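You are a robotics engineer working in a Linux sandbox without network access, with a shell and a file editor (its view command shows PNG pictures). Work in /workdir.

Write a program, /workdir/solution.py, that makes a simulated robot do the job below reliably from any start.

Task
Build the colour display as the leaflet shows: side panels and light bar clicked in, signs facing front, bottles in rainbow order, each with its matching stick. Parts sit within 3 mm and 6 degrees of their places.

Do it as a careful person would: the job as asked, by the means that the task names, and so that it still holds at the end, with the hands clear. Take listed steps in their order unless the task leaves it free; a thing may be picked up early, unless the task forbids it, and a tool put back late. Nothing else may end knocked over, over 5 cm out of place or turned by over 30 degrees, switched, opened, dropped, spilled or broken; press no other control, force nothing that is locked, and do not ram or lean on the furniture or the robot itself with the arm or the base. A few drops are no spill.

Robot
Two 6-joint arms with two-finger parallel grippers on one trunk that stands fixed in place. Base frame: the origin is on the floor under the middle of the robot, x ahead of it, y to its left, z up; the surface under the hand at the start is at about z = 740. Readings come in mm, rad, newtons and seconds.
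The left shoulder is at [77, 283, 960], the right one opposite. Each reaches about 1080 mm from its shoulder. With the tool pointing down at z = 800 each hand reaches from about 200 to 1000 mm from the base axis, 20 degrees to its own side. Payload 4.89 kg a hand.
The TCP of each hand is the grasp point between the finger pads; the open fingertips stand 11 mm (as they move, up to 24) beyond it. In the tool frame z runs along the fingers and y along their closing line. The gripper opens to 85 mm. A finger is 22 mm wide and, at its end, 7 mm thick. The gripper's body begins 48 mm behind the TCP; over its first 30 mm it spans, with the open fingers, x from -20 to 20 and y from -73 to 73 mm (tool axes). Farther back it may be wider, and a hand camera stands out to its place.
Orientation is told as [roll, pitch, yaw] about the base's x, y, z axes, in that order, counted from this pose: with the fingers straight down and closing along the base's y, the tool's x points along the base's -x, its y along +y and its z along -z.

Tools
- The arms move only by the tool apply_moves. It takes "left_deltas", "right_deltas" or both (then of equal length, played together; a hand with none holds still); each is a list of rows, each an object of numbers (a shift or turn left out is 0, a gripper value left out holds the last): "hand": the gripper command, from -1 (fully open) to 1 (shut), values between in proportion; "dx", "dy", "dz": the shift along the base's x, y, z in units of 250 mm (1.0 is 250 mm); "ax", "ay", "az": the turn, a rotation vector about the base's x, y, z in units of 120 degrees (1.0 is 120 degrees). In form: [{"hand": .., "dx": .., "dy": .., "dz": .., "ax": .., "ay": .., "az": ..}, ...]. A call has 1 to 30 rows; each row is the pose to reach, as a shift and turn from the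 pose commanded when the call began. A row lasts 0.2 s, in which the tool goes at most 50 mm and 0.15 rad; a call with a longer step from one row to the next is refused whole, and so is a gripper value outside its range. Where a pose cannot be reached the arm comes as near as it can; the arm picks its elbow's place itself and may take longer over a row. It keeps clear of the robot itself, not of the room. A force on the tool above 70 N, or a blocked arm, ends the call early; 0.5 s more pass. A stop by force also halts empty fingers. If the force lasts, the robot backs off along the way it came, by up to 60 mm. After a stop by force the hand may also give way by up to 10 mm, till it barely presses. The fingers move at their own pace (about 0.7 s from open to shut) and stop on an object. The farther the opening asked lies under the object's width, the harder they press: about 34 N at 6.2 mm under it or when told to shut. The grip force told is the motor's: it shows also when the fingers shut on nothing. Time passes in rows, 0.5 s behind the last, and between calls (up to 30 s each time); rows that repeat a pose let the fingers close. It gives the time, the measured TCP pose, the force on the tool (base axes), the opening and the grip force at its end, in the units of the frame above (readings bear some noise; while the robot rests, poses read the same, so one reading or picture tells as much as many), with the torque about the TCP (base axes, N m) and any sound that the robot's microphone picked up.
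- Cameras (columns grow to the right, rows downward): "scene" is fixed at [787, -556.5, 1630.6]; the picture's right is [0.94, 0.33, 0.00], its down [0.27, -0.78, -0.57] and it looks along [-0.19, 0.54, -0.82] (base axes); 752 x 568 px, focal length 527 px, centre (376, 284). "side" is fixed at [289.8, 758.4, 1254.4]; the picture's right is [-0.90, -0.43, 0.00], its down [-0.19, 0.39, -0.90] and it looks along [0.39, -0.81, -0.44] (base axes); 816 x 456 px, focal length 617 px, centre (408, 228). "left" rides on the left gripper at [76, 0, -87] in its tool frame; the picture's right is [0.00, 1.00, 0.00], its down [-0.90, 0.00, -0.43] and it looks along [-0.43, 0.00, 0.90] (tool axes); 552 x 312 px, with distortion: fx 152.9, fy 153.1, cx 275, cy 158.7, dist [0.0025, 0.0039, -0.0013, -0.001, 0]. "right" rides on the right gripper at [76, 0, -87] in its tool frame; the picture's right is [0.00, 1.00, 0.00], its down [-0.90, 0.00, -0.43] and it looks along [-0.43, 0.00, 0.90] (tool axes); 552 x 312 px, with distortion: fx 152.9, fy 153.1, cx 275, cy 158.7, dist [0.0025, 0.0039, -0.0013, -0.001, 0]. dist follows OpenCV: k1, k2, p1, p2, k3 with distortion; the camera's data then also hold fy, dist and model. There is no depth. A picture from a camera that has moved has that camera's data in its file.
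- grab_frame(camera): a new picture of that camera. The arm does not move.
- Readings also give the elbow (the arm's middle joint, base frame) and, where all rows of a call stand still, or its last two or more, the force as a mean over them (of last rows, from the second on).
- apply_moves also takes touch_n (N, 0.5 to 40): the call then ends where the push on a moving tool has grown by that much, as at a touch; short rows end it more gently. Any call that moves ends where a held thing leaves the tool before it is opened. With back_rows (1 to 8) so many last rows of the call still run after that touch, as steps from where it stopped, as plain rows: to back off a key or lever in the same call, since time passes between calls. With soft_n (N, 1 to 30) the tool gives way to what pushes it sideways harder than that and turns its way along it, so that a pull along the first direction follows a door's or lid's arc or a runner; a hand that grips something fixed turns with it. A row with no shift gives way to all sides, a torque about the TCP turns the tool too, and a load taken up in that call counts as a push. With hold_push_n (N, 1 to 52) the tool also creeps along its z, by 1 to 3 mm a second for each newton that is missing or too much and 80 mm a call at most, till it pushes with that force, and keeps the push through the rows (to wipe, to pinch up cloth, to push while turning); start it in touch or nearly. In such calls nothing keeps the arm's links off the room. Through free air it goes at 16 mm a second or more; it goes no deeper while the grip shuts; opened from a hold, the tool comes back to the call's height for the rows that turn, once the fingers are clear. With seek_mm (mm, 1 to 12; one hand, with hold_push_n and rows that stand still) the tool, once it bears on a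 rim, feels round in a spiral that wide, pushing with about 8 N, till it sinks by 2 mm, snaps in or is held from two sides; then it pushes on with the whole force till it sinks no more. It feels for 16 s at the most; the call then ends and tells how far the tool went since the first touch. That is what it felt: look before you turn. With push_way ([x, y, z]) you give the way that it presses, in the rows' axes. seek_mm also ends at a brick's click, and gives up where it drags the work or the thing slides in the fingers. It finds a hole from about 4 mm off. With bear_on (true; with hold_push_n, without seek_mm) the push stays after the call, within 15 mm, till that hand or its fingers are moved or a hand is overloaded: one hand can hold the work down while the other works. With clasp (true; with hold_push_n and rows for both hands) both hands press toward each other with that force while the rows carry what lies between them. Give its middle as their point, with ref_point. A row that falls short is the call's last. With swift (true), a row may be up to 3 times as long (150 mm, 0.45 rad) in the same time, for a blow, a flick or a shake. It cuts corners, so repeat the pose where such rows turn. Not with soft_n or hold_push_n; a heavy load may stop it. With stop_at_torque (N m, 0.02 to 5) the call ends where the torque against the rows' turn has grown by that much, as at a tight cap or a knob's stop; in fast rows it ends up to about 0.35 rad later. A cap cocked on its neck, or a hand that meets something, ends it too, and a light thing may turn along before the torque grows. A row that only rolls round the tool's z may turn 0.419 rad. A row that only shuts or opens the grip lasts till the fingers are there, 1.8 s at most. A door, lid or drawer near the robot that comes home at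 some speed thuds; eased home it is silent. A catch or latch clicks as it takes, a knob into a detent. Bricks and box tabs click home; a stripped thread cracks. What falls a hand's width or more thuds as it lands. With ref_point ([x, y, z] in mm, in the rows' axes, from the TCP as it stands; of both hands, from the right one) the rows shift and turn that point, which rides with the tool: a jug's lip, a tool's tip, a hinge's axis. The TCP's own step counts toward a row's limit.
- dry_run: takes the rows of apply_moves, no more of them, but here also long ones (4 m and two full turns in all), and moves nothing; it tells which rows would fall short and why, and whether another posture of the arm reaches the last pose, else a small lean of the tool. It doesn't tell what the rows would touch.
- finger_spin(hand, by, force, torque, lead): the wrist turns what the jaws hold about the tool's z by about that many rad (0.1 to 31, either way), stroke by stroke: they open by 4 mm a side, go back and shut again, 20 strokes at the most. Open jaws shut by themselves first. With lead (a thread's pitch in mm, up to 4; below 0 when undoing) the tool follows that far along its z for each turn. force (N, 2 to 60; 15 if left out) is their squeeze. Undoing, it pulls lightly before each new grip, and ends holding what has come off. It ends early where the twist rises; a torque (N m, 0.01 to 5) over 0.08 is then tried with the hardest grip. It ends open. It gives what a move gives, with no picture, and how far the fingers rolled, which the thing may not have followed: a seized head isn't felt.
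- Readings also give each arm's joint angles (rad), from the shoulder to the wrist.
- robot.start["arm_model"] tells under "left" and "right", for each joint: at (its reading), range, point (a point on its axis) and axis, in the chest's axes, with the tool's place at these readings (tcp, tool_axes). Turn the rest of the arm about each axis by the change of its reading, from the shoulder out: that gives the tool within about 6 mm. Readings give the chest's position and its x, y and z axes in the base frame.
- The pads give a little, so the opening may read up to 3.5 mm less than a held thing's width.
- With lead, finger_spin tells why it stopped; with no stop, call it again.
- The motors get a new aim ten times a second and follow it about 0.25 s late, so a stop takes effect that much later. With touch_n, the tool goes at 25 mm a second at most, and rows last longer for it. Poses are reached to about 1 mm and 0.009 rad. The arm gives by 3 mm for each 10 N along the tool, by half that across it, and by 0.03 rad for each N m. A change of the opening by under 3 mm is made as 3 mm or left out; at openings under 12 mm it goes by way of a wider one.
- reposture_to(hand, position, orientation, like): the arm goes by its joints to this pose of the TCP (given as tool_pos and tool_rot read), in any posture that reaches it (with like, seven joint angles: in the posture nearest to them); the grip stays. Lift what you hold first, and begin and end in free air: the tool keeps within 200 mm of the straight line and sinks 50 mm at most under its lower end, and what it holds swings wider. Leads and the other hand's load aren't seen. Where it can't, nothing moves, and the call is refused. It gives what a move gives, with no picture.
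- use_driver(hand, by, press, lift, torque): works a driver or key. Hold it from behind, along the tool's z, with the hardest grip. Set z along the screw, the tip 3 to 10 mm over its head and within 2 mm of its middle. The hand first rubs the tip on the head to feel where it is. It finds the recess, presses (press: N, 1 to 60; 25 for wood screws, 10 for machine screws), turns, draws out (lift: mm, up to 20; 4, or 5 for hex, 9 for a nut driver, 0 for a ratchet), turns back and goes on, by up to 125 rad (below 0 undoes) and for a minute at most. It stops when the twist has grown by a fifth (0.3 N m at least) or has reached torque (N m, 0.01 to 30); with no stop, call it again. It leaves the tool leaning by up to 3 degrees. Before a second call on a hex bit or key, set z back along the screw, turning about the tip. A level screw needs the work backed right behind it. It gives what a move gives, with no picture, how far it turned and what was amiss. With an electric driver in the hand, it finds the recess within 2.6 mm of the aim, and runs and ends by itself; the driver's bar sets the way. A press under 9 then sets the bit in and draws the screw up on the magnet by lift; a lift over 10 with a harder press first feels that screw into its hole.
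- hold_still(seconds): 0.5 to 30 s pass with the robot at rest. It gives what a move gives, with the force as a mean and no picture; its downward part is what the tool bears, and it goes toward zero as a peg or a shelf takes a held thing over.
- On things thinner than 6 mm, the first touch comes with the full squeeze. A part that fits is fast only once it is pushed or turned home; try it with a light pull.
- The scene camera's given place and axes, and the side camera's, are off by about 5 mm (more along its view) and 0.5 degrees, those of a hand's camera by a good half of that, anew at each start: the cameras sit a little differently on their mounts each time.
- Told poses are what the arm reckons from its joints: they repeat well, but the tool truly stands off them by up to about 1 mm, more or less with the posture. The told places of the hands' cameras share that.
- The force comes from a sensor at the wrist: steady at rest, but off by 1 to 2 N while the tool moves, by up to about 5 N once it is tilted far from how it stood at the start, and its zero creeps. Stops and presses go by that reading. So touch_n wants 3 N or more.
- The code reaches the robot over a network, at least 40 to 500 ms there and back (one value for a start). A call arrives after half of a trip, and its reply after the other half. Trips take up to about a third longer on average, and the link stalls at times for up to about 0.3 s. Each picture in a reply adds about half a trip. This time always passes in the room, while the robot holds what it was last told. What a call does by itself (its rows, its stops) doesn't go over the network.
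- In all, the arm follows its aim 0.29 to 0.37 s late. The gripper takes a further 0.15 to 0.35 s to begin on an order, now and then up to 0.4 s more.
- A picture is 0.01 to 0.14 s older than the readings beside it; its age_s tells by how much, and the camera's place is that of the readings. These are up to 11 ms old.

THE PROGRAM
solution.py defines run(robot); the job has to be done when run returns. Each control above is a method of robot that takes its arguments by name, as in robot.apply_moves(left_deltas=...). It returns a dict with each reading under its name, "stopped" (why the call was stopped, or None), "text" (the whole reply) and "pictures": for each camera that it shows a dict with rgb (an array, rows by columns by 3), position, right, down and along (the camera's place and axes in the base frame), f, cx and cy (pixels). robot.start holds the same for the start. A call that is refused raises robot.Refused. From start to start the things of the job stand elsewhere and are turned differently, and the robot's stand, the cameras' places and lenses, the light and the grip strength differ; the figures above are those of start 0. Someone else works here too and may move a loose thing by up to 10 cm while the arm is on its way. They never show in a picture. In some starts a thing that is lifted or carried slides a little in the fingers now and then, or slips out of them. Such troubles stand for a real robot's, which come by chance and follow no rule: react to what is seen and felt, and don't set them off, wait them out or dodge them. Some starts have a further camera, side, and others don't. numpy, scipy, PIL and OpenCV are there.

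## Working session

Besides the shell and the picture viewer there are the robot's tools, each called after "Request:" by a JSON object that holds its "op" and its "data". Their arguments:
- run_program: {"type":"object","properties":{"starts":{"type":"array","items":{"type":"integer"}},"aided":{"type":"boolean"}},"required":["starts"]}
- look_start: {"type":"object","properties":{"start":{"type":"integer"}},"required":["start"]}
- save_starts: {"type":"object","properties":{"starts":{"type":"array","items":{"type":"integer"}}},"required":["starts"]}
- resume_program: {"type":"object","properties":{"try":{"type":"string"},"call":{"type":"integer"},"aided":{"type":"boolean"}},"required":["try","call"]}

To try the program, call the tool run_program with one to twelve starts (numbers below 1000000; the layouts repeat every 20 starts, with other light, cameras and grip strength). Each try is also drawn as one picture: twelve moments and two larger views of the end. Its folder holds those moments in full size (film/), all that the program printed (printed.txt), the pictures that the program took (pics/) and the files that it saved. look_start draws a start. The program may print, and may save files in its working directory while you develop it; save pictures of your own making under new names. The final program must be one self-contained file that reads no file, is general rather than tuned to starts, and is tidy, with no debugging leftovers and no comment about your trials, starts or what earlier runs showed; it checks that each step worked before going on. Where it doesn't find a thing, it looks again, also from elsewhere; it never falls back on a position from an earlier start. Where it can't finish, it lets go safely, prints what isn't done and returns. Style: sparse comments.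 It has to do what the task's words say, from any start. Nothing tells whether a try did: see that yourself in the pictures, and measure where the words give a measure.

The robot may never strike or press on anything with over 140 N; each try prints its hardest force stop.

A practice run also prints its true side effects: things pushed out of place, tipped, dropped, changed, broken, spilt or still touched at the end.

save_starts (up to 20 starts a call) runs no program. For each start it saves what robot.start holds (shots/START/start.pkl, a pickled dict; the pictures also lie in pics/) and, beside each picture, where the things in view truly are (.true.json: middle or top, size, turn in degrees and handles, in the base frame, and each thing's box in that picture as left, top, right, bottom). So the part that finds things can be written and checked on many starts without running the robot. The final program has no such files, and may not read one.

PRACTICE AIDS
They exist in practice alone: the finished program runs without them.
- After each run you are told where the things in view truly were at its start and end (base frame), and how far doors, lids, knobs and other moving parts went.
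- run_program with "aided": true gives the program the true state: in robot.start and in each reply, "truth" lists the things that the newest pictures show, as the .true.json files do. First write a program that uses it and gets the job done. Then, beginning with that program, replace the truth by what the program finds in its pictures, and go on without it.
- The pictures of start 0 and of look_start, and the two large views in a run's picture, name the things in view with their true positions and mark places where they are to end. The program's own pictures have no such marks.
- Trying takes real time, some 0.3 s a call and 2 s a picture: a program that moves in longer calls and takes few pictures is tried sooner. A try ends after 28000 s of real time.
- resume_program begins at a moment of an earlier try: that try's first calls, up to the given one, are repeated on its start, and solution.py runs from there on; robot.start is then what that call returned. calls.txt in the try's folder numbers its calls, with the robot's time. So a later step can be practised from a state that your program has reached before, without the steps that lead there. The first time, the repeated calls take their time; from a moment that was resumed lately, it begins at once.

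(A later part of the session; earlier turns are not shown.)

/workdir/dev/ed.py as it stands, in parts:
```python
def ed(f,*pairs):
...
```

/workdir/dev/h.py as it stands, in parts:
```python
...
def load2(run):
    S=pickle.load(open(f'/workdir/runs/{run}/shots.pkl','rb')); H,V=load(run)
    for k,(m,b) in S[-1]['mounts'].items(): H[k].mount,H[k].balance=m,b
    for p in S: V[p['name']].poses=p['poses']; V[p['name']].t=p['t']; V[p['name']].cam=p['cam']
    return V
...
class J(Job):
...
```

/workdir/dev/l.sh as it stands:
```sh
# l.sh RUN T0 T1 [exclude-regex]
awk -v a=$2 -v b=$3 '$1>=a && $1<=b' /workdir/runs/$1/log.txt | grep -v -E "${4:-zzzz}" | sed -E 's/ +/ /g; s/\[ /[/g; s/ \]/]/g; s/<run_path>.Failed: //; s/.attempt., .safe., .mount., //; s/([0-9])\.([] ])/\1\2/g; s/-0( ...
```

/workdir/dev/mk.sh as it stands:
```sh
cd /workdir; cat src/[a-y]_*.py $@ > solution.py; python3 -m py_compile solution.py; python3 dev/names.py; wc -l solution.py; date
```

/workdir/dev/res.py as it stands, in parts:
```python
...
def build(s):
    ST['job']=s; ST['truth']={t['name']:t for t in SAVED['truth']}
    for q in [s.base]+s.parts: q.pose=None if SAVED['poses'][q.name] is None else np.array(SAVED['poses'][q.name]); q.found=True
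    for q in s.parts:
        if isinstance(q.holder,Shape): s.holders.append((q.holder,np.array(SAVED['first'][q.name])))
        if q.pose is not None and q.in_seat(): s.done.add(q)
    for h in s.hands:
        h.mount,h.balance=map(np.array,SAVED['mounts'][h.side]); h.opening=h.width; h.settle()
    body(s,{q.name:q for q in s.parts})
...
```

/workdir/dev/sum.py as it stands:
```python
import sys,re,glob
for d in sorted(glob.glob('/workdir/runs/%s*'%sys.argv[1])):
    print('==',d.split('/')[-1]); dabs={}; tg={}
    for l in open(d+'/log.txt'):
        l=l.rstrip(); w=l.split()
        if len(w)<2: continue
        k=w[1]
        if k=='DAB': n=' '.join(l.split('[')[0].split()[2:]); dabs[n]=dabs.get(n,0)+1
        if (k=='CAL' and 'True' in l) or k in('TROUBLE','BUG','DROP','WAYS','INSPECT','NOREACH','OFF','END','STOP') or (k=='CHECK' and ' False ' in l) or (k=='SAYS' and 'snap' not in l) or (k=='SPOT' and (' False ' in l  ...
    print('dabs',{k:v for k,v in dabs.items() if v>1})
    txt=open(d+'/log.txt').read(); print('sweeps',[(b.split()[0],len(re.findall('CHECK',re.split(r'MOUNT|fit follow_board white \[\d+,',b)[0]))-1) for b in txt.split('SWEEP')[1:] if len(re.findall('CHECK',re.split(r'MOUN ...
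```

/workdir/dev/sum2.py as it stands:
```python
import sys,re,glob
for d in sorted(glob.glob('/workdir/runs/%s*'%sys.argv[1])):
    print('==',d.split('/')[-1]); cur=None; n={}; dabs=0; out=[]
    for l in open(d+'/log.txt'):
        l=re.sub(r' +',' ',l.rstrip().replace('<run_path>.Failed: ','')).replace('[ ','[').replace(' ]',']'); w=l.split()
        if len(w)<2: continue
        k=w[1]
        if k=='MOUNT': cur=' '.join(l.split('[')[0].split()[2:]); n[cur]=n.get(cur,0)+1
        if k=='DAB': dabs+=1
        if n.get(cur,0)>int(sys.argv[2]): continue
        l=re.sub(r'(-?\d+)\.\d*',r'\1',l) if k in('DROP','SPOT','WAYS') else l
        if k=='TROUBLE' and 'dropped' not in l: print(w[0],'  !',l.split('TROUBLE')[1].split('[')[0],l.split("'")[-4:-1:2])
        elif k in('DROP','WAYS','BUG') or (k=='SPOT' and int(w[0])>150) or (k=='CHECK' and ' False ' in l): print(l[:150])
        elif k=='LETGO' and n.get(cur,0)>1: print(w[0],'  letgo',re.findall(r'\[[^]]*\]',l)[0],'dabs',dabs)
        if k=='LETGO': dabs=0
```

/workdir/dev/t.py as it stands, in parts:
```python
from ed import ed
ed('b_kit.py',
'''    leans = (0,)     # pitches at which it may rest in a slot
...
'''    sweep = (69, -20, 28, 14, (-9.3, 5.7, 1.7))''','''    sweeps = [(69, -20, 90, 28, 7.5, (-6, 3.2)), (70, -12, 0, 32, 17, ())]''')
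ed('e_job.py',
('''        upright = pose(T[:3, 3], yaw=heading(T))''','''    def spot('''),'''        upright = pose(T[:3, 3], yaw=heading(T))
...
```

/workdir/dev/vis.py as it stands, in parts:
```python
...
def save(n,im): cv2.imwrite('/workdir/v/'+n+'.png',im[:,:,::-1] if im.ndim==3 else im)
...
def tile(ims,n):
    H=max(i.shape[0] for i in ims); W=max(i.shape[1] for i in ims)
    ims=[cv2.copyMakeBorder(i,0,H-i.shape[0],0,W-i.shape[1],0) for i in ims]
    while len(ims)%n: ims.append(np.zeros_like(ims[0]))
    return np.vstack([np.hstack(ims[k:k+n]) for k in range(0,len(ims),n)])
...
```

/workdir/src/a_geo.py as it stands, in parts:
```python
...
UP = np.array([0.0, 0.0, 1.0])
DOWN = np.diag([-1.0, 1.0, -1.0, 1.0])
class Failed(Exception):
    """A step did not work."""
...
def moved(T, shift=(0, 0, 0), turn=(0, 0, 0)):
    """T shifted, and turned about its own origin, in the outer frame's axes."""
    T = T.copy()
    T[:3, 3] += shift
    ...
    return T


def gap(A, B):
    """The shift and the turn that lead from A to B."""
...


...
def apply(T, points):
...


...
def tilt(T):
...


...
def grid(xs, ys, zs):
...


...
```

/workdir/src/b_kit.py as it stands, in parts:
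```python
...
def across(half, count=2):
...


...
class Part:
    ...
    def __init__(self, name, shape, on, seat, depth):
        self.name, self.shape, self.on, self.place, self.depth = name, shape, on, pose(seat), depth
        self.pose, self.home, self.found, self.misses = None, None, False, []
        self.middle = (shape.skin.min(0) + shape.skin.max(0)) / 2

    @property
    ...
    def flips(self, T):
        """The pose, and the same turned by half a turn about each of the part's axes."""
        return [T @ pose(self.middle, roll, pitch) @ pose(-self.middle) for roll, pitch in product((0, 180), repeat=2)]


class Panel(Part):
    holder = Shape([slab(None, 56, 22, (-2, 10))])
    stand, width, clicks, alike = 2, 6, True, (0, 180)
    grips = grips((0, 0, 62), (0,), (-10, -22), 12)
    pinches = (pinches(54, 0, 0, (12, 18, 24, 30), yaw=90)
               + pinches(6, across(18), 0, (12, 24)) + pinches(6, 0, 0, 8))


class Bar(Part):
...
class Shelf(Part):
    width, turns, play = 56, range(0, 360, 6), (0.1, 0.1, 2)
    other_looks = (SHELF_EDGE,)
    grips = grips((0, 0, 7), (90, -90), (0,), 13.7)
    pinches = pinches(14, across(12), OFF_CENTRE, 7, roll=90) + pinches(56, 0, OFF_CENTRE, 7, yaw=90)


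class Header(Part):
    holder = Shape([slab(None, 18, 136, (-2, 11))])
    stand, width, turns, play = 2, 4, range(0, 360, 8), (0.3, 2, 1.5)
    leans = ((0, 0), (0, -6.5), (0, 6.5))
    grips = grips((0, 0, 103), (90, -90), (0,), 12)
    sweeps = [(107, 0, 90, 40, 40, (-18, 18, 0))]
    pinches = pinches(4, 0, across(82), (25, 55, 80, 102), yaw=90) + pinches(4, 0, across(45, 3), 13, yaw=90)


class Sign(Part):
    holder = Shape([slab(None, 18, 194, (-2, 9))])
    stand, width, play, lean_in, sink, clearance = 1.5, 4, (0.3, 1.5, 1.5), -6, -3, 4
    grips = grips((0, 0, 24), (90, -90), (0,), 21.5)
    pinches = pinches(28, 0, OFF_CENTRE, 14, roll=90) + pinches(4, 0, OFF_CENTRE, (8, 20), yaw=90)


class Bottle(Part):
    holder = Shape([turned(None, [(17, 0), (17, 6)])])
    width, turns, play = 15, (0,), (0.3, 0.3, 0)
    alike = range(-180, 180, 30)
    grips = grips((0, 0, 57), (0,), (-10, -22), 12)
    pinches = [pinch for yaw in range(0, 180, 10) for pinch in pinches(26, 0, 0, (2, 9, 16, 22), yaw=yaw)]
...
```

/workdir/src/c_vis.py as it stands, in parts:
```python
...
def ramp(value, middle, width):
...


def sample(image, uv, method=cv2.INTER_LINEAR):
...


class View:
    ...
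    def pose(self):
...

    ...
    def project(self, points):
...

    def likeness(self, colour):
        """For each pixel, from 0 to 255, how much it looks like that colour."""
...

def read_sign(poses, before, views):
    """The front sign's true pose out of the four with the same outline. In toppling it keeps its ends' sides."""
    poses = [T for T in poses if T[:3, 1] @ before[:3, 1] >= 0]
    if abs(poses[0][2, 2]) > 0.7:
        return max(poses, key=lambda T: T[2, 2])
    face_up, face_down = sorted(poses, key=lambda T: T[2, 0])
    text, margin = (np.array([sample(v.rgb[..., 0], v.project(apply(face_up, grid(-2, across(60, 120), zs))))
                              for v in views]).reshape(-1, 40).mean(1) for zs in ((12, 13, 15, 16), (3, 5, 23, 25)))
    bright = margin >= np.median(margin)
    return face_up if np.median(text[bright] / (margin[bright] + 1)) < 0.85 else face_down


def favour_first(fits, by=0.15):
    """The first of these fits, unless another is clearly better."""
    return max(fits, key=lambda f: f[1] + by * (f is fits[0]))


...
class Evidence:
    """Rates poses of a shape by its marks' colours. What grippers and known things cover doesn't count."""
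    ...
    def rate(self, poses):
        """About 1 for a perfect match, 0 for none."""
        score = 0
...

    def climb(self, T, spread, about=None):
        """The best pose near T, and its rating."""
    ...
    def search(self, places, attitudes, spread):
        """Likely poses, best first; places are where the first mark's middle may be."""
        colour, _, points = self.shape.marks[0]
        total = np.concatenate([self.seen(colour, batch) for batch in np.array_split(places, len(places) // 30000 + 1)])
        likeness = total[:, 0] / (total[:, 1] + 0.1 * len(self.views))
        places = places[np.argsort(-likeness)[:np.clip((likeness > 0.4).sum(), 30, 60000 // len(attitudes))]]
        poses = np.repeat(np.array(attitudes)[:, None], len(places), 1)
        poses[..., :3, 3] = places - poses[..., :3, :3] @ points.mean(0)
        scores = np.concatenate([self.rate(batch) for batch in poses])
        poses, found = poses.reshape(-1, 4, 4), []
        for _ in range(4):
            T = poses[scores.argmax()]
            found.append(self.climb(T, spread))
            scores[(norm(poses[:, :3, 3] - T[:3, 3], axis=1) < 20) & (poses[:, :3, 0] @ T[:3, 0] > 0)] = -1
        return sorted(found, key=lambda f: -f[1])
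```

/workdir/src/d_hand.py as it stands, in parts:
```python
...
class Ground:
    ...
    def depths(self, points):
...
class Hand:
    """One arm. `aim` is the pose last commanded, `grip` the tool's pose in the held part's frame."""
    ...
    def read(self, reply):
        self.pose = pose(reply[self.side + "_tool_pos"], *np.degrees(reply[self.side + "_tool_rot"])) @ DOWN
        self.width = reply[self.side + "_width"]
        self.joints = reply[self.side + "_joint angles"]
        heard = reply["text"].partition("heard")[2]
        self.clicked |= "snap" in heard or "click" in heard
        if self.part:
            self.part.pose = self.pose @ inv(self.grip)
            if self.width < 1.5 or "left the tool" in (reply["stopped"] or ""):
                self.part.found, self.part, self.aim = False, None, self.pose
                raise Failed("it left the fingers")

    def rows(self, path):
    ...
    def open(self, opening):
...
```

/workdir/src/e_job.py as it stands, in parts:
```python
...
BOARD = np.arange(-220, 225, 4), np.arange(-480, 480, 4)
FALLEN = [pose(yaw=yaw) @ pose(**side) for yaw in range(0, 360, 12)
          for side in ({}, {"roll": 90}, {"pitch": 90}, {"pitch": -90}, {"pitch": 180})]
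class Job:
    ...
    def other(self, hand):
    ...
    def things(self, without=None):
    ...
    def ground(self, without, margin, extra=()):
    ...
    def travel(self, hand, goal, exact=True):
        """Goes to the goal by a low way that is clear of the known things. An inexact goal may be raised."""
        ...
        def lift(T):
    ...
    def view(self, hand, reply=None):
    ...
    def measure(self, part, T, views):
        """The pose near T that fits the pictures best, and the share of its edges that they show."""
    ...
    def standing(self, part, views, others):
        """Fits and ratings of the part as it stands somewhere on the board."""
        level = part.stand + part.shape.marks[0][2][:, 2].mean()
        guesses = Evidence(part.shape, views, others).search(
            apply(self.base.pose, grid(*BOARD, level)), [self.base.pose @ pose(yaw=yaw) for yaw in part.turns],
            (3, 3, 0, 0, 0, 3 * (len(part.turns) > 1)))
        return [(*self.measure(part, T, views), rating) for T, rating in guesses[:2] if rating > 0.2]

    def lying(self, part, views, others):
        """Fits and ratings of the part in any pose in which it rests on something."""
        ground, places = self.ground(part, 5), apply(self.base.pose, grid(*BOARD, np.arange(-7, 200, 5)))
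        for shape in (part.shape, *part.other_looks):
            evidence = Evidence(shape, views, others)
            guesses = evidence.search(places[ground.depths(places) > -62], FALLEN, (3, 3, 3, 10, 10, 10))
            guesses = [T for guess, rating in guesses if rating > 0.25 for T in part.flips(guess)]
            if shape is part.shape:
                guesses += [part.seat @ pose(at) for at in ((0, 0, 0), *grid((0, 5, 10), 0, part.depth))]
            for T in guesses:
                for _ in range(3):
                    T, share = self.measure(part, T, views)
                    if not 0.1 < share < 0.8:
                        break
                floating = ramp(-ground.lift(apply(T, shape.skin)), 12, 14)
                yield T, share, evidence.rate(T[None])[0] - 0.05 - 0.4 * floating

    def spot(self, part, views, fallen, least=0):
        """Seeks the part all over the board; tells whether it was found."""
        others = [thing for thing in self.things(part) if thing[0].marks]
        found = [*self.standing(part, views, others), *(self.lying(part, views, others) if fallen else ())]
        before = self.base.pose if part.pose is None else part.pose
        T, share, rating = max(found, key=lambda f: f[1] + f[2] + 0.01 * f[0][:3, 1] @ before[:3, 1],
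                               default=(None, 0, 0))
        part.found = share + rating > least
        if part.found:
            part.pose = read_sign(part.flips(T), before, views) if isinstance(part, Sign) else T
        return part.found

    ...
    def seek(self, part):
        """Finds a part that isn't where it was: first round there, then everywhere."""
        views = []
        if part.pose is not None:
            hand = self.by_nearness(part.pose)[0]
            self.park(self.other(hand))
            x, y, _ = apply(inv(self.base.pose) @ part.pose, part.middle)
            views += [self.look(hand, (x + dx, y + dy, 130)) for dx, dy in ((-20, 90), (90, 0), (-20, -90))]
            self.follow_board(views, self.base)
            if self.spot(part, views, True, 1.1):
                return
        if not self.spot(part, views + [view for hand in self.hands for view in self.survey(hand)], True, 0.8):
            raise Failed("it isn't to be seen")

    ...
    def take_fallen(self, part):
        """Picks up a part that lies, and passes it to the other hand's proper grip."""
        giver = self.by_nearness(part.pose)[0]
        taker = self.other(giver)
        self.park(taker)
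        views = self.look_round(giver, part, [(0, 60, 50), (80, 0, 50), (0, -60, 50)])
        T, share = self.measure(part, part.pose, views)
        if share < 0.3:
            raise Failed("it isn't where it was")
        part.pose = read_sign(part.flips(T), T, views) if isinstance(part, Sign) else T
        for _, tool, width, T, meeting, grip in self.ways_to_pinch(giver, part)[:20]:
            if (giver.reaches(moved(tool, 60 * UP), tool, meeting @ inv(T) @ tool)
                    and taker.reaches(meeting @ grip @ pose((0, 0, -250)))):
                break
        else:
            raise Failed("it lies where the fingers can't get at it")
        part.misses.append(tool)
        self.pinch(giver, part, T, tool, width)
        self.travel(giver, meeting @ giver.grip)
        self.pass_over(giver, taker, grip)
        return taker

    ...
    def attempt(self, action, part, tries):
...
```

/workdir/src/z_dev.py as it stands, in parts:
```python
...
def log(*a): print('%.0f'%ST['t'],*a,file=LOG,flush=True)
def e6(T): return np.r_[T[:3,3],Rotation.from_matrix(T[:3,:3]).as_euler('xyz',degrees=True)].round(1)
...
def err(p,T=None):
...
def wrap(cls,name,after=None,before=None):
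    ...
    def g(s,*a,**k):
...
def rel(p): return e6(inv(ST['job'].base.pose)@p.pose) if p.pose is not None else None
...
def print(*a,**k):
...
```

Request:
{"op": "run_program", "data": {"starts": [35,36,5,30], "aided": true}}

```text
start 35: the program ran to its end; ended at 970 s after 555 calls; force stops 0; side effects: none; picture: runs/023_start35/film.png
truly, at the start (base frame, mm): upper display shelf middle [779.0, 0.0, 756.0], turned -90.0 degrees; header sign middle [795.0, -278.0, 809.0], turned -90.0 degrees; red tester bottle middle [657.0, 210.0, 784.0], turned -115.0 degrees; orange tester bottle middle [592.0, 290.0, 784.0], turned -78.0 degrees; yellow tester bottle middle [657.0, 265.0, 784.0], turned -91.0 degrees; red tester stick middle [580.0, -333.0, 788.0], turned -90.0 degrees; orange tester stick middle [630.0, -264.0, 788.0], turned -90.0 degrees; yellow tester stick middle [580.0, -195.0, 788.0], turned -90.0 degrees; green tester bottle middle [592.0, 345.0, 784.0], turned -104.0 degrees; blue tester bottle middle [657.0, 320.0, 784.0], turned -67.0 degrees; purple tester bottle middle [592.0, 185.0, 784.0], turned -80.0 degrees; pink tester bottle middle [592.0, 235.0, 784.0], turned -93.0 degrees; green tester stick middle [580.0, -287.0, 788.0], turned -90.0 degrees; blue tester stick middle [630.0, -218.0, 788.0], turned -90.0 degrees; purple tester stick middle [630.0, -310.0, 788.0], turned -90.0 degrees; pink tester stick middle [580.0, -241.0, 788.0], turned -90.0 degrees
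truly, at the end (base frame, mm): upper display shelf middle [687.0, 0.0, 830.0], turned -90.0 degrees; header sign middle [706.0, -1.0, 885.0], turned -90.0 degrees; red tester bottle middle [679.0, 81.0, 863.0], turned -116.0 degrees; orange tester bottle middle [678.0, 12.0, 863.0], turned -78.0 degrees; yellow tester bottle middle [678.0, -59.0, 863.0], turned -92.0 degrees; red tester stick middle [680.0, 49.0, 868.0], turned -90.0 degrees; orange tester stick middle [679.0, -22.0, 868.0], turned -90.0 degrees; yellow tester stick middle [679.0, -91.0, 868.0], turned -90.0 degrees; green tester bottle middle [622.0, 117.0, 791.0], turned -104.0 degrees; blue tester bottle middle [622.0, 47.0, 791.0], turned -73.0 degrees; purple tester bottle middle [622.0, -23.0, 791.0], turned -78.0 degrees; pink tester bottle middle [621.0, -93.0, 791.0], turned -93.0 degrees; green tester stick middle [623.0, 84.0, 795.0], turned -90.0 degrees; blue tester stick middle [622.0, 14.0, 795.0], turned -90.0 degrees; purple tester stick middle [622.0, -56.0, 795.0], turned -90.0 degrees; pink tester stick middle [622.0, -126.0, 795.0], turned -90.0 degrees
The display is built.

start 36: the program ran to its end; ended at 878 s after 537 calls; force stops 0; side effects: none; picture: runs/023_start36/film.png
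truly, at the start (base frame, mm): upper display shelf middle [829.0, -50.0, 756.0], turned -90.0 degrees; header sign middle [845.0, -328.0, 809.0], turned -90.0 degrees; red tester bottle middle [707.0, 160.0, 784.0], turned -115.0 degrees; orange tester bottle middle [642.0, 240.0, 784.0], turned -78.0 degrees; yellow tester bottle middle [707.0, 215.0, 784.0], turned -91.0 degrees; red tester stick middle [630.0, -383.0, 788.0], turned -90.0 degrees; orange tester stick middle [680.0, -314.0, 788.0], turned -90.0 degrees; yellow tester stick middle [630.0, -245.0, 788.0], turned -90.0 degrees; green tester bottle middle [642.0, 295.0, 784.0], turned -104.0 degrees; blue tester bottle middle [707.0, 270.0, 784.0], turned -67.0 degrees; purple tester bottle middle [642.0, 135.0, 784.0], turned -80.0 degrees; pink tester bottle middle [642.0, 185.0, 784.0], turned -93.0 degrees; green tester stick middle [630.0, -337.0, 788.0], turned -90.0 degrees; blue tester stick middle [680.0, -268.0, 788.0], turned -90.0 degrees; purple tester stick middle [680.0, -360.0, 788.0], turned -90.0 degrees; pink tester stick middle [630.0, -291.0, 788.0], turned -90.0 degrees
truly, at the end (base frame, mm): upper display shelf middle [737.0, -51.0, 830.0], turned -90.0 degrees; header sign middle [756.0, -51.0, 885.0], turned -90.0 degrees; red tester bottle middle [728.0, 32.0, 863.0], turned -115.0 degrees; orange tester bottle middle [728.0, -39.0, 863.0], turned -78.0 degrees; yellow tester bottle middle [727.0, -109.0, 863.0], turned -95.0 degrees; red tester stick middle [729.0, -2.0, 868.0], turned -93.0 degrees; orange tester stick middle [729.0, -72.0, 868.0], turned -90.0 degrees; yellow tester stick middle [729.0, -142.0, 868.0], turned -90.0 degrees; green tester bottle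 middle [670.0, 67.0, 791.0], turned -103.0 degrees; blue tester bottle middle [671.0, -3.0, 791.0], turned -67.0 degrees; purple tester bottle middle [671.0, -73.0, 791.0], turned -80.0 degrees; pink tester bottle middle [671.0, -144.0, 791.0], turned -93.0 degrees; green tester stick middle [672.0, 34.0, 795.0], turned -90.0 degrees; blue tester stick middle [672.0, -36.0, 795.0], turned -90.0 degrees; purple tester stick middle [672.0, -106.0, 795.0], turned -90.0 degrees; pink tester stick middle [672.0, -176.0, 795.0], turned -90.0 degrees
The display is built.

start 5: the program ran to its end; ended at 1192 s after 683 calls; force stops 0; side effects: none; picture: runs/023_start5/film.png
truly, at the start (base frame, mm): upper display shelf middle [729.0, -50.0, 756.0], turned -90.0 degrees; header sign middle [745.0, -328.0, 809.0], turned -90.0 degrees; red tester bottle middle [607.0, 160.0, 784.0], turned -115.0 degrees; orange tester bottle middle [542.0, 240.0, 784.0], turned -78.0 degrees; yellow tester bottle middle [607.0, 215.0, 784.0], turned -91.0 degrees; red tester stick middle [530.0, -383.0, 788.0], turned -90.0 degrees; orange tester stick middle [580.0, -314.0, 788.0], turned -90.0 degrees; yellow tester stick middle [530.0, -245.0, 788.0], turned -90.0 degrees; green tester bottle middle [542.0, 295.0, 784.0], turned -104.0 degrees; blue tester bottle middle [607.0, 270.0, 784.0], turned -67.0 degrees; purple tester bottle middle [542.0, 135.0, 784.0], turned -80.0 degrees; pink tester bottle middle [542.0, 185.0, 784.0], turned -93.0 degrees; green tester stick middle [530.0, -337.0, 788.0], turned -90.0 degrees; blue tester stick middle [580.0, -268.0, 788.0], turned -90.0 degrees; purple tester stick middle [580.0, -360.0, 788.0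], turned -90.0 degrees; pink tester stick middle [530.0, -291.0, 788.0], turned -90.0 degrees
truly, at the end (base frame, mm): upper display shelf middle [637.0, -50.0, 830.0], turned -90.0 degrees; header sign middle [656.0, -50.0, 885.0], turned -90.0 degrees; red tester bottle middle [627.0, 31.0, 863.0], turned -115.0 degrees; orange tester bottle middle [628.0, -38.0, 863.0], turned -77.0 degrees; yellow tester bottle middle [628.0, -108.0, 863.0], turned -91.0 degrees; red tester stick middle [629.0, -1.0, 868.0], turned -90.0 degrees; orange tester stick middle [629.0, -71.0, 868.0], turned -90.0 degrees; yellow tester stick middle [630.0, -141.0, 868.0], turned -90.0 degrees; green tester bottle middle [570.0, 66.0, 791.0], turned -104.0 degrees; blue tester bottle middle [570.0, -4.0, 791.0], turned -72.0 degrees; purple tester bottle middle [571.0, -74.0, 791.0], turned -79.0 degrees; pink tester bottle middle [571.0, -143.0, 791.0], turned -99.0 degrees; green tester stick middle [571.0, 34.0, 795.0], turned -90.0 degrees; blue tester stick middle [572.0, -36.0, 795.0], turned -90.0 degrees; purple tester stick middle [572.0, -107.0, 795.0], turned -90.0 degrees; pink tester stick middle [572.0, -177.0, 795.0], turned -90.0 degrees
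The display is built.

start 30: the program ran to its end; ended at 955 s after 560 calls; force stops 0; side effects: none; picture: runs/023_start30/film.png
truly, at the start (base frame, mm): upper display shelf middle [729.0, -100.0, 756.0], turned -90.0 degrees; header sign middle [745.0, -378.0, 809.0], turned -90.0 degrees; red tester bottle middle [607.0, 110.0, 784.0], turned -115.0 degrees; orange tester bottle middle [542.0, 190.0, 784.0], turned -78.0 degrees; yellow tester bottle middle [607.0, 165.0, 784.0], turned -91.0 degrees; red tester stick middle [531.0, -433.0, 788.0], turned -90.0 degrees; orange tester stick middle [580.0, -364.0, 788.0], turned -90.0 degrees; yellow tester stick middle [530.0, -295.0, 788.0], turned -90.0 degrees; green tester bottle middle [542.0, 245.0, 784.0], turned -104.0 degrees; blue tester bottle middle [607.0, 220.0, 784.0], turned -67.0 degrees; purple tester bottle middle [542.0, 85.0, 784.0], turned -80.0 degrees; pink tester bottle middle [542.0, 135.0, 784.0], turned -93.0 degrees; green tester stick middle [530.0, -387.0, 788.0], turned -90.0 degrees; blue tester stick middle [580.0, -318.0, 788.0], turned -90.0 degrees; purple tester stick middle [580.0, -410.0, 788.0], turned -90.0 degrees; pink tester stick middle [530.0, -341.0, 788.0], turned -90.0 degrees
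truly, at the end (base frame, mm): upper display shelf middle [637.0, -100.0, 830.0], turned -90.0 degrees; header sign middle [655.0, -100.0, 885.0], turned -90.0 degrees; red tester bottle middle [627.0, -18.0, 863.0], turned -114.0 degrees; orange tester bottle middle [628.0, -88.0, 863.0], turned -78.0 degrees; yellow tester bottle middle [628.0, -159.0, 863.0], turned -91.0 degrees; red tester stick middle [629.0, -51.0, 868.0], turned -90.0 degrees; orange tester stick middle [629.0, -121.0, 868.0], turned -90.0 degrees; yellow tester stick middle [629.0, -191.0, 868.0], turned -90.0 degrees; green tester bottle middle [570.0, 16.0, 791.0], turned -104.0 degrees; blue tester bottle middle [571.0, -53.0, 791.0], turned -67.0 degrees; purple tester bottle middle [571.0, -122.0, 791.0], turned -80.0 degrees; pink tester bottle middle [571.0, -193.0, 791.0], turned -93.0 degrees; green tester stick middle [572.0, -16.0, 795.0], turned -90.0 degrees; blue tester stick middle [573.0, -86.0, 795.0], turned -90.0 degrees; purple tester stick middle [572.0, -156.0, 795.0], turned -90.0 degrees; pink tester stick middle [573.0, -226.0, 795.0], turned -90.0 degrees
The display is built.
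```

```bash
cd /workdir; python3 dev/sum.py 023 | cut -c1-150 | head -60; grep -h "DAB light bar\|PRESS 50\|snap\|click" runs/023_start35/log.txt | cut -c1-130 | head -30
```

```text
== 023_start30
209 INSPECT left side panel [-2. 0.4 73.6 -0.4 -9.6 -0.1]
259 STOP right [ 0.2 -0.4 0. ] [-0.34 0.09 12.07]
955 END {'blue stick': 2, 'pink stick': 2}
dabs {'left side panel': 10, 'yellow bottle': 2, 'pink stick': 2}
sweeps [('orange', 2)] 8
== 023_start35
222 STOP right [ 0.4 -0.1 1.1] [-0.09 -0.14 11.83]
970 END {}
dabs {'right side panel': 2}
sweeps [('orange', 3), ('blue', 2)] 8
== 023_start36
226 STOP right [0.2 0.2 1. ] [-0.08 -0.16 11.88]
878 END {}
dabs {'right side panel': 5, 'light bar': 3, 'yellow stick': 2, 'blue stick': 2}
sweeps [('red', 0), ('pink', 2)] 8
== 023_start5
210 INSPECT left side panel [-1.4 0.1 74. -0.5 -9. 0. ]
267 INSPECT light bar [-0.1 0.1 41.6 -0.2 -0.2 89.8]
287 INSPECT light bar [ 0.1 0.1 42.5 -0.3 -0.3 89.7]
301 STOP right [ 0. -0.3 1.2] [ 0.2 0.1 11.88]
927 INSPECT green stick [ 1.3 -0.4 72.3 0.7 -9.4 -0.2] ERR [-0.3 -0.2 1.3] tilt 1/0.5
1192 END {'yellow stick': 2}
dabs {'left side panel': 10, 'light bar': 4, 'green stick': 12, 'front sign': 3}
sweeps [('red', 3), ('orange', 3), ('orange', 0), ('purple', 2)] 10
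147   SAYS left heard: snap
179   SAYS left heard: snap
213   DAB light bar [0. 0.] [-0.3 -0.5  4.1 -0.1  0.2  0.3] [ 0.2 -0.6 -0.6] 
225   SAYS right heard: snap
225   PRESS 50 [-12.5  -6.8  49. ] [687.7   0.1 805.3]
```

```bash
cd /workdir; cat > dev/z_drop.py <<'E'

# deliberate drops
DROP=dict(rng=None,left={},now=False,bad={})
_put=Job.put
def put(s,hand):
    if DROP['rng'] is None: DROP['rng']=np.random.default_rng(SEED+int(abs(s.base.pose[0,3])*1e4)%100000)
    p=hand.part; again=p in DROP['left']
    if not again: DROP['left'][p]=int(CHANCE.get(type(p).__name__,0)+DROP['rng'].random())
    if again: log('RECOVERED',p.name,err(p)); DROP['bad'][p]=0
    if DROP['left'][p]>0:
        if again: s.travel(hand,moved(p.home@hand.grip,22*UP))
        DROP['left'][p]-=1; DROP['now']=True
    return _put(s,hand)
Job.put=put
_follow=Hand.follow
def follow(s,path,exact=True):
    if not(DROP['now'] and s.part): return _follow(s,path,exact)
    DROP['now']=False; k=int(DROP['rng'].integers(1,max(2,min(len(path)-4,16)))); path=path[:k+4]; rows=s.rows(path)
    for r in rows[s.side+'_deltas'][k:]: r['hand']=1-(s.width+5)/42.5
    p=s.part; s.part=None; r=s.robot.apply_moves(**rows); s.aim=path[-1]; s.opening=s.width+5; s.read(r); p.pose=s.pose@inv(s.grip); log('DROP',p.name,rel(p))
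    raise Failed('dropped')
Hand.follow=follow
_mount=Job.mount
def mount(s,p):
    DROP['bad'][p]=DROP['bad'].get(p,0)+1
    if DROP['bad'][p]>4: return False
    return _mount(s,p)
Job.mount=mount
wrap(Job,'ways_to_pinch',lambda r,s,g,p:log('  WAYS',g.side,rel(p),err(p),len(r),*([r[0][2],e6(r[0][1]@DOWN).round(),e6(r[0][4]@inv(r[0][3])@r[0][1]@DOWN).round(),e6(r[0][4]@r[0][5]@DOWN).round(),round(r[0][0])] if r else [])))
E
grep -n "MOUNT front sign\|MOUNT red bottle\|MOUNT green bottle" runs/023_start35/log.txt
cat dev/z_drop.py > /tmp/b.py; cat >> /tmp/b.py <<'E'
CHANCE=dict(Sign=6); SEED=1
def body(s,P):
    log('RESULT',s.attempt(s.mount,P['front sign'],30))
E
python3 dev/res.py 023_start35 $(grep "MOUNT front sign" runs/023_start35/log.txt | cut -d' ' -f1) /tmp/b.py
```

```text
170:291 MOUNT red bottle [  8.9 210.4  -0.1   0.1  -0.1   0.1]
384:575 MOUNT green bottle [-56.7 345.   -0.6   0.   -0.3   0.2]
623:909 MOUNT front sign [  93.8 -276.8    1.4   -0.2   -4.6   -0.2]
1523 solution.py
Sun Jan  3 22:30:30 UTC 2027
shot 117 t 914.2 call ['529', '914.2', 's', 'grab_frame']
```

Request:
{"op": "resume_program", "data": {"try": "023_start35", "call": 529, "aided": true}}

```text
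start 35: the program ran to its end; ended at 1085 s after 93 calls; force stops 0; side effects: none; picture: runs/024_start35/film.png
truly, at the start (base frame, mm): upper display shelf middle [779.0, 0.0, 756.0], turned -90.0 degrees; header sign middle [795.0, -278.0, 809.0], turned -90.0 degrees; red tester bottle middle [657.0, 210.0, 784.0], turned -115.0 degrees; orange tester bottle middle [592.0, 290.0, 784.0], turned -78.0 degrees; yellow tester bottle middle [657.0, 265.0, 784.0], turned -91.0 degrees; red tester stick middle [580.0, -333.0, 788.0], turned -90.0 degrees; orange tester stick middle [630.0, -264.0, 788.0], turned -90.0 degrees; yellow tester stick middle [580.0, -195.0, 788.0], turned -90.0 degrees; green tester bottle middle [592.0, 345.0, 784.0], turned -104.0 degrees; blue tester bottle middle [657.0, 320.0, 784.0], turned -67.0 degrees; purple tester bottle middle [592.0, 185.0, 784.0], turned -80.0 degrees; pink tester bottle middle [592.0, 235.0, 784.0], turned -93.0 degrees; green tester stick middle [580.0, -287.0, 788.0], turned -90.0 degrees; blue tester stick middle [630.0, -218.0, 788.0], turned -90.0 degrees; purple tester stick middle [630.0, -310.0, 788.0], turned -90.0 degrees; pink tester stick middle [580.0, -241.0, 788.0], turned -90.0 degrees
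truly, at the end (base frame, mm): upper display shelf middle [687.0, 0.0, 830.0], turned -90.0 degrees; header sign middle [706.0, -1.0, 885.0], turned -90.0 degrees; red tester bottle middle [679.0, 81.0, 863.0], turned -116.0 degrees; orange tester bottle middle [678.0, 12.0, 863.0], turned -78.0 degrees; yellow tester bottle middle [678.0, -59.0, 863.0], turned -92.0 degrees; red tester stick middle [680.0, 49.0, 868.0], turned -90.0 degrees; orange tester stick middle [679.0, -22.0, 868.0], turned -90.0 degrees; yellow tester stick middle [679.0, -91.0, 868.0], turned -90.0 degrees; green tester bottle middle [622.0, 117.0, 791.0], turned -104.0 degrees; blue tester bottle middle [622.0, 47.0, 791.0], turned -73.0 degrees; purple tester bottle middle [622.0, -23.0, 791.0], turned -78.0 degrees; pink tester bottle middle [621.0, -93.0, 791.0], turned -93.0 degrees; green tester stick middle [623.0, 84.0, 795.0], turned -90.0 degrees; blue tester stick middle [625.0, 14.0, 795.0], turned -90.0 degrees; purple tester stick middle [622.0, -56.0, 795.0], turned -90.0 degrees; pink tester stick middle [622.0, -126.0, 795.0], turned -90.0 degrees
front sign: dropped
front sign: it isn't where it was
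front sign: the fingers didn't get it
front sign: BUG
Not done: front sign
```

```bash
cd /workdir; python3 dev/sum2.py 024 99 | cut -c1-150 | head -60
```

```text
== 024_start35
933 DROP front sign [-60 -196 36 -0 -1 0]
946 SPOT front sign True [21 -277 1 5 -84 -5]
958   !  it isn't where it was  ['take', 'take_fallen']
968 SPOT front sign True [6 -314 2 0 7 0]
985   !  the fingers didn't get it  ['take', 'close_on']
998 SPOT front sign True [31 -306 1 -23 -89 23]
1010 WAYS right [31 -306 1 -0 -89 0] 120 28 [665 -375 773 0 0 90] [504 -19 945 45 0 -0] [572 19 952 -45 -0 -0] 114
1040   letgo [-17. -12.4 161.4 -0.1 -45.1 -89.7] dabs 0
1065 BUG File "solution.py", line 1502, in put if again: s.travel(hand,moved(p.home@hand.grip,22*UP)) ~~~~~~^~~~~~~~~~ ValueError: matmul: Input opera
1065   !  BUG  ['attempt', 'safe']
1070   letgo [0.5 2.4 7.1 -0.5 -0.2 -0.1] dabs 0
1085 SPOT front sign True [-58 0 6 0 -1 0]
```

```bash
cd /workdir; sed -i "s/        if isinstance(q.holder,Shape)/        q.home=np.array(SAVED['first'][q.name])\n        if isinstance(q.holder,Shape)/" dev/res.py; bash dev/l.sh 024_start35 930 1065 "follow_board|fit_grip" | cut -c1-150 | awk '!s[$2 $3 $NF $1]++' | head -50;  cat > /tmp/a.py <<'E'
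import sys,re; sys.path.insert(0,'dev')
exec(open('dev/h.py').read())
V=load2('024_start35'); ims=[]
for k in [k for k,v in V.items() if 933<v.t<958][:6]:
    v=V[k]; ims.append(np.hstack([v.rgb,np.dstack([v.likeness('gold')]*3)])[:230][::-1,::-1])
save('a',cv2.resize(tile(ims,2),None,fx=.8,fy=.8))
E
python3 /tmp/a.py
```

```text
933 DROP front sign [-60.4 -196.8 36.3 -0.3 -1.7 0.2]
933 TROUBLE dropped ['mount', 'put', 'put', 'travel', 'follow']
935 MOUNT front sign [-60.4 -196.8 36.3 -0.3 -1.7 0.2]
935 SEEK front sign
946 search [([652.0, -285.0, 752.0, -0.0, -0.0, 1.0], 0.4), ([652.0, -269.0, 752.0, -0.0, -0.0, 0.0], 0.39), ([644.0, -334.0, 752.0, -0.0, -0.0, -7.0]
946 search [([642.0, -283.0, 759.0, 175.0, 64.0, 177.0], 0.55), ([642.0, -284.0, 757.0, -174.0, -68.0, -4.0], 0.54), ([676.0, -282.0, 746.0, 7.0, -74.
946 fit measure gold [2, 3, 4] [4.7 4.4 0.9 2.1 -18.5 -1.6] 0.72
946 fit measure gold [2, 3, 4] [-0.4 0.7 -0.4 0.4 0.3 0.2] 0.68
946 fit measure gold [2, 3, 4] [-0.8 -0.4 0.3 -0.2 4.1 0.3] 0.73
946 fit measure gold [2, 3, 4] [-0.3 0.4 -0.2 0.2 0.3 0.1] 0.67
946 fit measure gold [2, 3, 4] [3.1 3.9 8.1 -2 -9.5 1.3] 0.75
946 fit measure gold [2, 3, 4] [0.9 4.7 -7.9 1.6 -8.1 -1.3] 0.74
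946 SPOT front sign True [21.5 -277.7 1.7 5.7 -84.9 -5.1] 
958 fit measure gold [5, 6, 7] [0.5 -1 -0.1 -2.6 -0.2 0.4] 0.00
958 TROUBLE it isn't where it was ['mount', 'take', 'take_fallen']
960 MOUNT front sign [21.5 -277.7 1.7 5.7 -84.9 -5.1]
960 SEEK front sign
968 search [([656.0, -314.0, 751.0, -0.0, -0.0, -2.0], 0.66), ([655.0, -298.0, 751.0, -0.0, -0.0, 0.0], 0.63), ([655.0, -319.0, 751.0, -0.0, -0.0, 1.0
968 search [([626.0, -300.0, 830.0, -179.0, -4.0, 0.0], 0.65), ([627.0, -300.0, 795.0, -2.0, 1.0, -179.0], 0.65), ([627.0, -301.0, 831.0, 179.0, 1.0, 
968 fit measure gold [8, 9, 10] [1.8 -0.1 0 -0.7 -13.2 -0.1] 0.59
968 fit measure gold [8, 9, 10] [-3 0.1 -0.6 0 0 0.1] 0.52
968 fit measure gold [8, 9, 10] [0.1 1.3 -0.1 5 0 0.1] 0.66
968 fit measure gold [8, 9, 10] [-3 -0.2 -0.9 0 0 -0.6] 0.54
968 fit measure gold [8, 9, 10] [0.9 1.2 -0.2 4.1 -1.9 -0.1] 0.65
968 fit measure gold [8, 9, 10] [0 0 -0.4 0.1 -13.4 -0.1] 0.60
968 fit measure gold [8, 9, 10] [-2.7 -1.7 -1.7 0.1 -0.1 0] 0.53
968 fit measure gold [8, 9, 10] [0 1.1 -0.3 4 0.4 0.1] 0.71
968 fit measure gold [8, 9, 10] [0.1 0.8 -0.3 3.5 -0.1 0] 0.70
968 SPOT front sign True [6.7 -314.6 2.8 0.4 7.1 0.2] 
978 fit measure gold [11, 12] [1.2 2.6 -0.3 0 4.1 0] 0.45
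985 TROUBLE the fingers didn't get it ['mount', 'take', 'close_on']
988 MOUNT front sign [7.4 -311.8 1.2 0 4.1 0.1]
988 SEEK front sign
998 search [([656.0, -301.0, 751.0, -0.0, -0.0, -0.0], 0.64), ([654.0, -316.0, 751.0, -0.0, -0.0, -2.0], 0.63), ([655.0, -285.0, 751.0, -0.0, -0.0, -4
998 search [([682.0, -307.0, 750.0, -13.0, -82.0, 12.0], 0.74), ([646.0, -306.0, 756.0, -169.0, 82.0, -171.0], 0.74), ([682.0, -307.0, 752.0, 22.0, 86
998 fit measure gold [13, 14, 15] [-0.9 0 3.1 1.8 4.8 -1.2] 0.76
998 fit measure gold [13, 14, 15] [-1.7 0.1 0.3 0.1 0.4 0.2] 0.77
998 fit measure gold [13, 14, 15] [-0.8 0 0 0 2.8 0.1] 0.78
998 fit measure gold [13, 14, 15] [2.9 -0.6 6.2 -1.4 -3.9 1.1] 0.80
998 fit measure gold [13, 14, 15] [0.2 -0.4 -0.4 0.4 0 -0.2] 0.65
998 SPOT front sign True [31.8 -306.2 1.4 -23.2 -89.5 23.3] 
1010 fit measure gold [16, 17, 18] [0.1 -0.3 0.2 0 1.2 -0.2] 0.74
1010 fit measure gold [16, 17, 18] [-0.1 0 0 0 0.5 0] 0.75
1010 WAYS right [31.6 -306.5 1.8 -0.3 -89.5 0.3] 120 28 [665 -375 773 0 0 90] [504 -19 945 45 0 0] [572 19 952 -45 0 0] 114
1020 STOP right [0.2 -0.5 0.9] [0.02 0.44 3.34]
1023 GRIP right front sign 28.0 [31.6 -306.5 1.8 -0.3 -89.5 0.3] [21.6 -67.5 14 89.9 0 89.8] 
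1036 fit take_over gold [19, 20] [-0.4 1.7 0.7 0.3 -1.6 0.3] 0.69
1036 fit take_over gold [19, 20] [0.4 0 0.7 0.4 -2 0] 0.75
1040 GRIP left front sign 4.0 [-76 -12.4 169.4 -0.1 -45.1 -89.7] [0 0 45.5 0 0 90] 
1040 LETGO front sign [-17 -12.4 161.4 -0.1 -45.1 -89.7] [2.6 1.7 0.7] 
```

View /workdir/v/a.png

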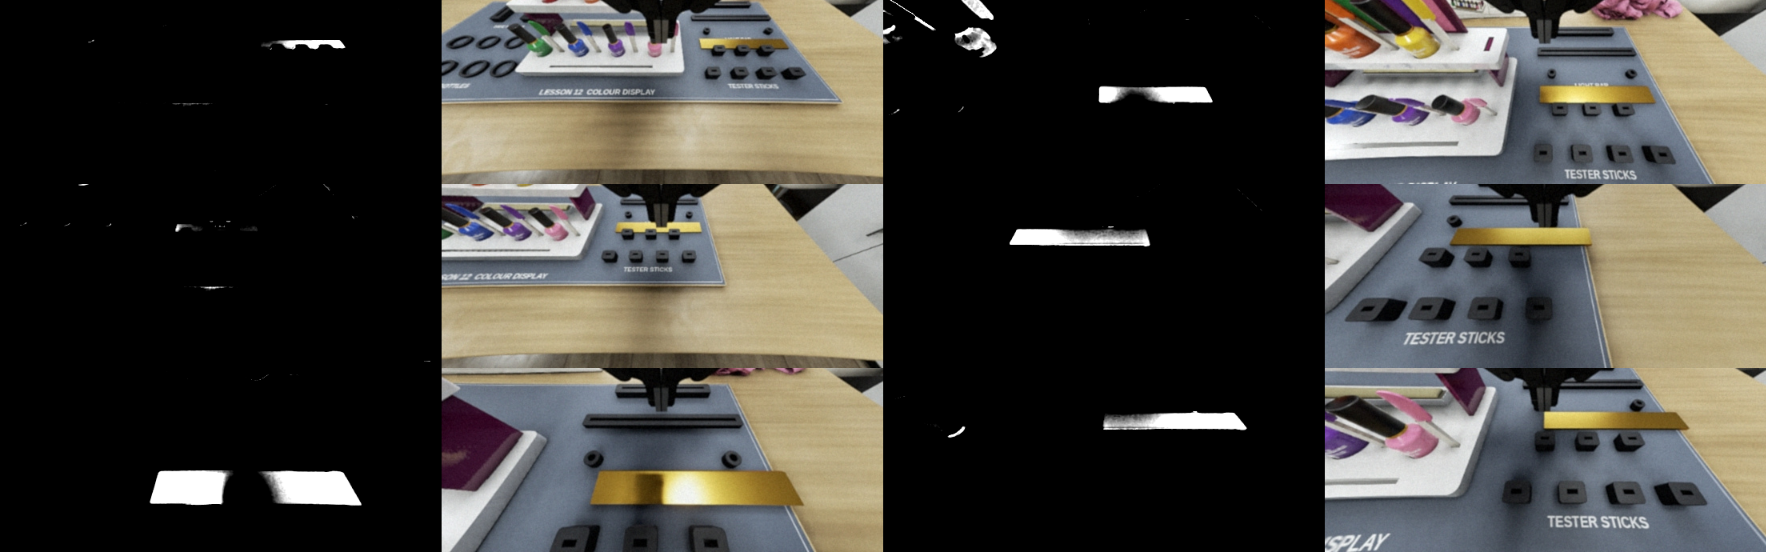

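```bash
cd /workdir; cat > /tmp/e.py <<'E'
import sys; sys.path.insert(0,'/workdir/dev')
from ed import ed
ed('c_vis.py',
('''        poses, found = poses.reshape''','''        return sorted(found'''),'''        poses, places, found = poses.reshape(-1, 4, 4), np.tile(places, (len(attitudes), 1)), []
        for _ in range(4):
            best = scores.argmax()
            found.append(self.climb(poses[best], spread))
            near = norm(places - places[best], axis=1) < 12 + 0.2 * np.ptp(points, axis=0).max()
            scores[near & (abs(poses[:, :3, 0] @ poses[best, :3, 0]) > 0.7)] = -1
''')
ed('e_job.py',
('''        guesses = Evidence(part.shape, views, others).search(''','''    def lying'''),'''        evidence = Evidence(part.shape, views, others)
        guesses = evidence.search(
            apply(self.base.pose, grid(*BOARD, level)), [self.base.pose @ pose(yaw=yaw) for yaw in part.turns],
            (3, 3, 0, 0, 0, 3 * (len(part.turns) > 1)))
        guesses = [T @ pose(yaw=yaw) for T, rating in guesses[:2] if rating > 0.2 for yaw in {0, 180} & {*part.turns}]
        return [(*self.measure(part, T, views), evidence.rate(T[None])[0]) for T in guesses]

''',
('''        for shape in (part.shape, *part.other_looks):''','''    def spot('''),'''        places = places[ground.depths(places) > -max(40, 10 + np.median(part.size))]
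        for shape in (part.shape, *part.other_looks):
            evidence = Evidence(shape, views, others)
            fits = [self.close_in(part, T, views)
                    for T, rating in evidence.search(places, FALLEN, (3, 3, 3, 10, 10, 10)) if rating > 0.25]
            if shape is part.shape:
                fits += [self.measure(part, part.seat @ pose(at), views)
                         for at in ((0, 0, 0), *grid((0, 4, 8), 0, part.depth))]
            for T, share in fits:
                floating = ramp(-ground.lift(apply(T, shape.skin)), 12, 14)
                yield T, share, evidence.rate(T[None])[0] - 0.05 - 0.4 * floating

    def close_in(self, part, T, views):
        """Measures from a rough guess, which may be the wrong way round or slid along the part."""
        fits = [self.measure(part, self.measure(part, T, views)[0], views) for T in part.flips(T)]
        T, share = favour_first(fits, 0)
        if share > 0.25 and part.size[1] > 100:
            T = favour_first([self.measure(part, T @ pose((0, y, 0)), views) for y in range(-42, 43, 7)], 0)[0]
        return favour_first([self.measure(part, T, views) for T in part.flips(T)], 0) if share > 0.15 else (T, share)

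''',
('''        before = self.base.pose if''','''        return part.found'''),'''        T, share, rating = max(found, key=lambda f: f[1] + f[2], default=(None, 0, 0))
        part.found = share + rating > least
        if part.found:
            part.pose = part.right_way_round(T, views)
''',
'''read_sign(part.flips(T), T, views) if isinstance(part, Sign) else T''','''part.right_way_round(T, views)''')
ed('c_vis.py',('def read_sign','def favour_first'),'''def shows_lettering(T, views):
    """Whether the front sign, posed so, has its lettering toward the cameras."""
    text, margin = (np.array([sample(v.rgb[..., 0], v.project(apply(T, grid(-2, across(60, 120), zs))))
                              for v in views]).reshape(-1, 40).mean(1) for zs in ((12, 13, 15, 16), (3, 5, 23, 25)))
    bright = margin >= np.median(margin)
    return np.median(text[bright] / (margin[bright] + 1)) < 0.85


''')
ed('b_kit.py',
'''        self.middle = (shape.skin.min(0) + shape.skin.max(0)) / 2
''','''        self.size = np.ptp(shape.skin, axis=0)
        self.middle = shape.skin.min(0) + self.size / 2
''',
'''range(0, 360, 8)''','''range(0, 360, 9)''',
'''for roll, pitch in product((0, 180), repeat=2)]

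''','''for roll, pitch in product((0, 180), repeat=2)]

    def topples(self, T):
        """The flips that keep the part's ends on their sides, as toppling does."""
        return [T for T in self.flips(T) if T[:3, 1] @ (np.eye(4) if self.pose is None else self.pose)[:3, 1] >= 0]

    def right_way_round(self, T, views):
        """The true one of the poses that look alike."""
        return T

''',
'''OFF_CENTRE, 7, yaw=90)
''','''OFF_CENTRE, 7, yaw=90)

    def right_way_round(self, T, views):
        if any(apply(inv(T), view.pose[:3, 3])[2] > 40 for view in views):
            return T
        return max(self.topples(T), key=lambda other: other[:3, 2] @ T[:3, 2])
''',
'''OFF_CENTRE, (8, 20), yaw=90)
''','''OFF_CENTRE, (8, 20), yaw=90)

    def right_way_round(self, T, views):
        if abs(T[2, 2]) > 0.7:
            return min(self.topples(T), key=tilt)
        face_up, face_down = sorted(self.topples(T), key=lambda T: T[2, 0])
        return face_up if shows_lettering(face_up, views) else face_down
''')
ed('e_job.py','((-20, 90), (90, 0), (-20, -90))','((-10, 90), (100, 0), (45, -90))',
'[(0, 60, 50), (80, 0, 50), (0, -60, 50)]','[(0, 60, 70), (80, 0, 70), (40, -60, 70)]')
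ed('d_hand.py','''                self.part.found, self.part, self.aim = False, None, self.pose
''','''                # the arm goes on a little before it stops
                self.part.pose = moved(self.part.pose, 0.3 * gap(self.pose, self.source)[0])
                self.part, self.aim = None, self.pose
''')
E
python3 /tmp/e.py; bash dev/mk.sh; sed -i 's/p.pose=s.pose@inv(s.grip); log/p.pose=moved(s.pose@inv(s.grip),.3*gap(s.pose,s.source)[0]); log/; s/        if again: s.travel(hand,moved(p.home@hand.grip,22\*UP))/        if again: s.travel(hand,moved(p.home@hand.grip,22*UP)); hand.source=hand.pose/' dev/z_drop.py
cat > dev/spots.py <<'E'
"""re-runs every seek's spot of a run offline"""
import sys,re; sys.path.insert(0,'dev')
exec(open('dev/h.py').read())
run=sys.argv[1]; V=load2(run); first=load2(sys.argv[2])[22].poses if len(sys.argv)>2 and sys.argv[2]!='-' else V[22].poses
want=[int(a) for a in sys.argv[3:]]
def mk(i):
    j=J.__new__(J); j.base=PARTS['base']; j.parts=[p for p in PARTS.values() if p is not j.base]
    for n,T in V[i].poses.items(): PARTS[n].pose=T
    j.holders=[(p.holder,first[p.name]) for p in j.parts if p.holder and first[p.name] is not None]; return j
for l in open(f'runs/{run}/log.txt'):
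    w=l.split()
    if len(w)>1 and w[1]=='SEEK': t0=int(w[0]); name=' '.join(w[2:])
    if len(w)>1 and w[1]=='SPOT' and int(w[0])>160 and (not want or int(w[0]) in want):
        ids=[k for k,v in V.items() if t0<v.t<int(w[0])+.6]; j=mk(ids[0]); p=PARTS[name]; vs=[V[k] for k in ids]; t=time.time()
        o=[x for x in j.things(p) if x[0].marks]; f=sorted([*j.standing(p,vs,o),*j.lying(p,vs,o)],key=lambda f:-f[1]-f[2])
        print(w[0],name,ids[0],len(ids),'%.0fs'%(time.time()-t),*['%s %d %.2f+%.2f'%(apply(inv(j.base.pose)@T,p.middle).round(),tilt(T),a,b) for T,a,b in f[:3]],sep=' | ')
E
python3 dev/spots.py 024_start35 023_start35
```

```text
1417 solution.py
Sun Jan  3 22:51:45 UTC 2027
946 | front sign | 2 | 3 | 5s | [   7. -278.    3.] 95 0.73+0.40 | [  18. -277.  -10.] 0 0.50+0.41 | [   8. -305.    3.] 90 0.42+0.19
968 | front sign | 8 | 3 | 7s | [  18. -307.    3.] 100 0.80+0.64 | [   9. -315.   17.] 6 0.48+0.66 | [   7. -305.   19.] 0 0.57+0.56
998 | front sign | 13 | 3 | 7s | [  18. -306.    2.] 90 0.78+0.62 | [  18. -306.    2.] 89 0.78+0.61 | [  25. -305.  -10.] 160 0.64+0.41
1085 | front sign | 24 | 3 | 4s | [-59.   2.  19.] 0 0.70+0.65 | [-59.   2.  19.] 0 0.69+0.65 | [-58.   2.  16.] 0 0.63+0.69
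```

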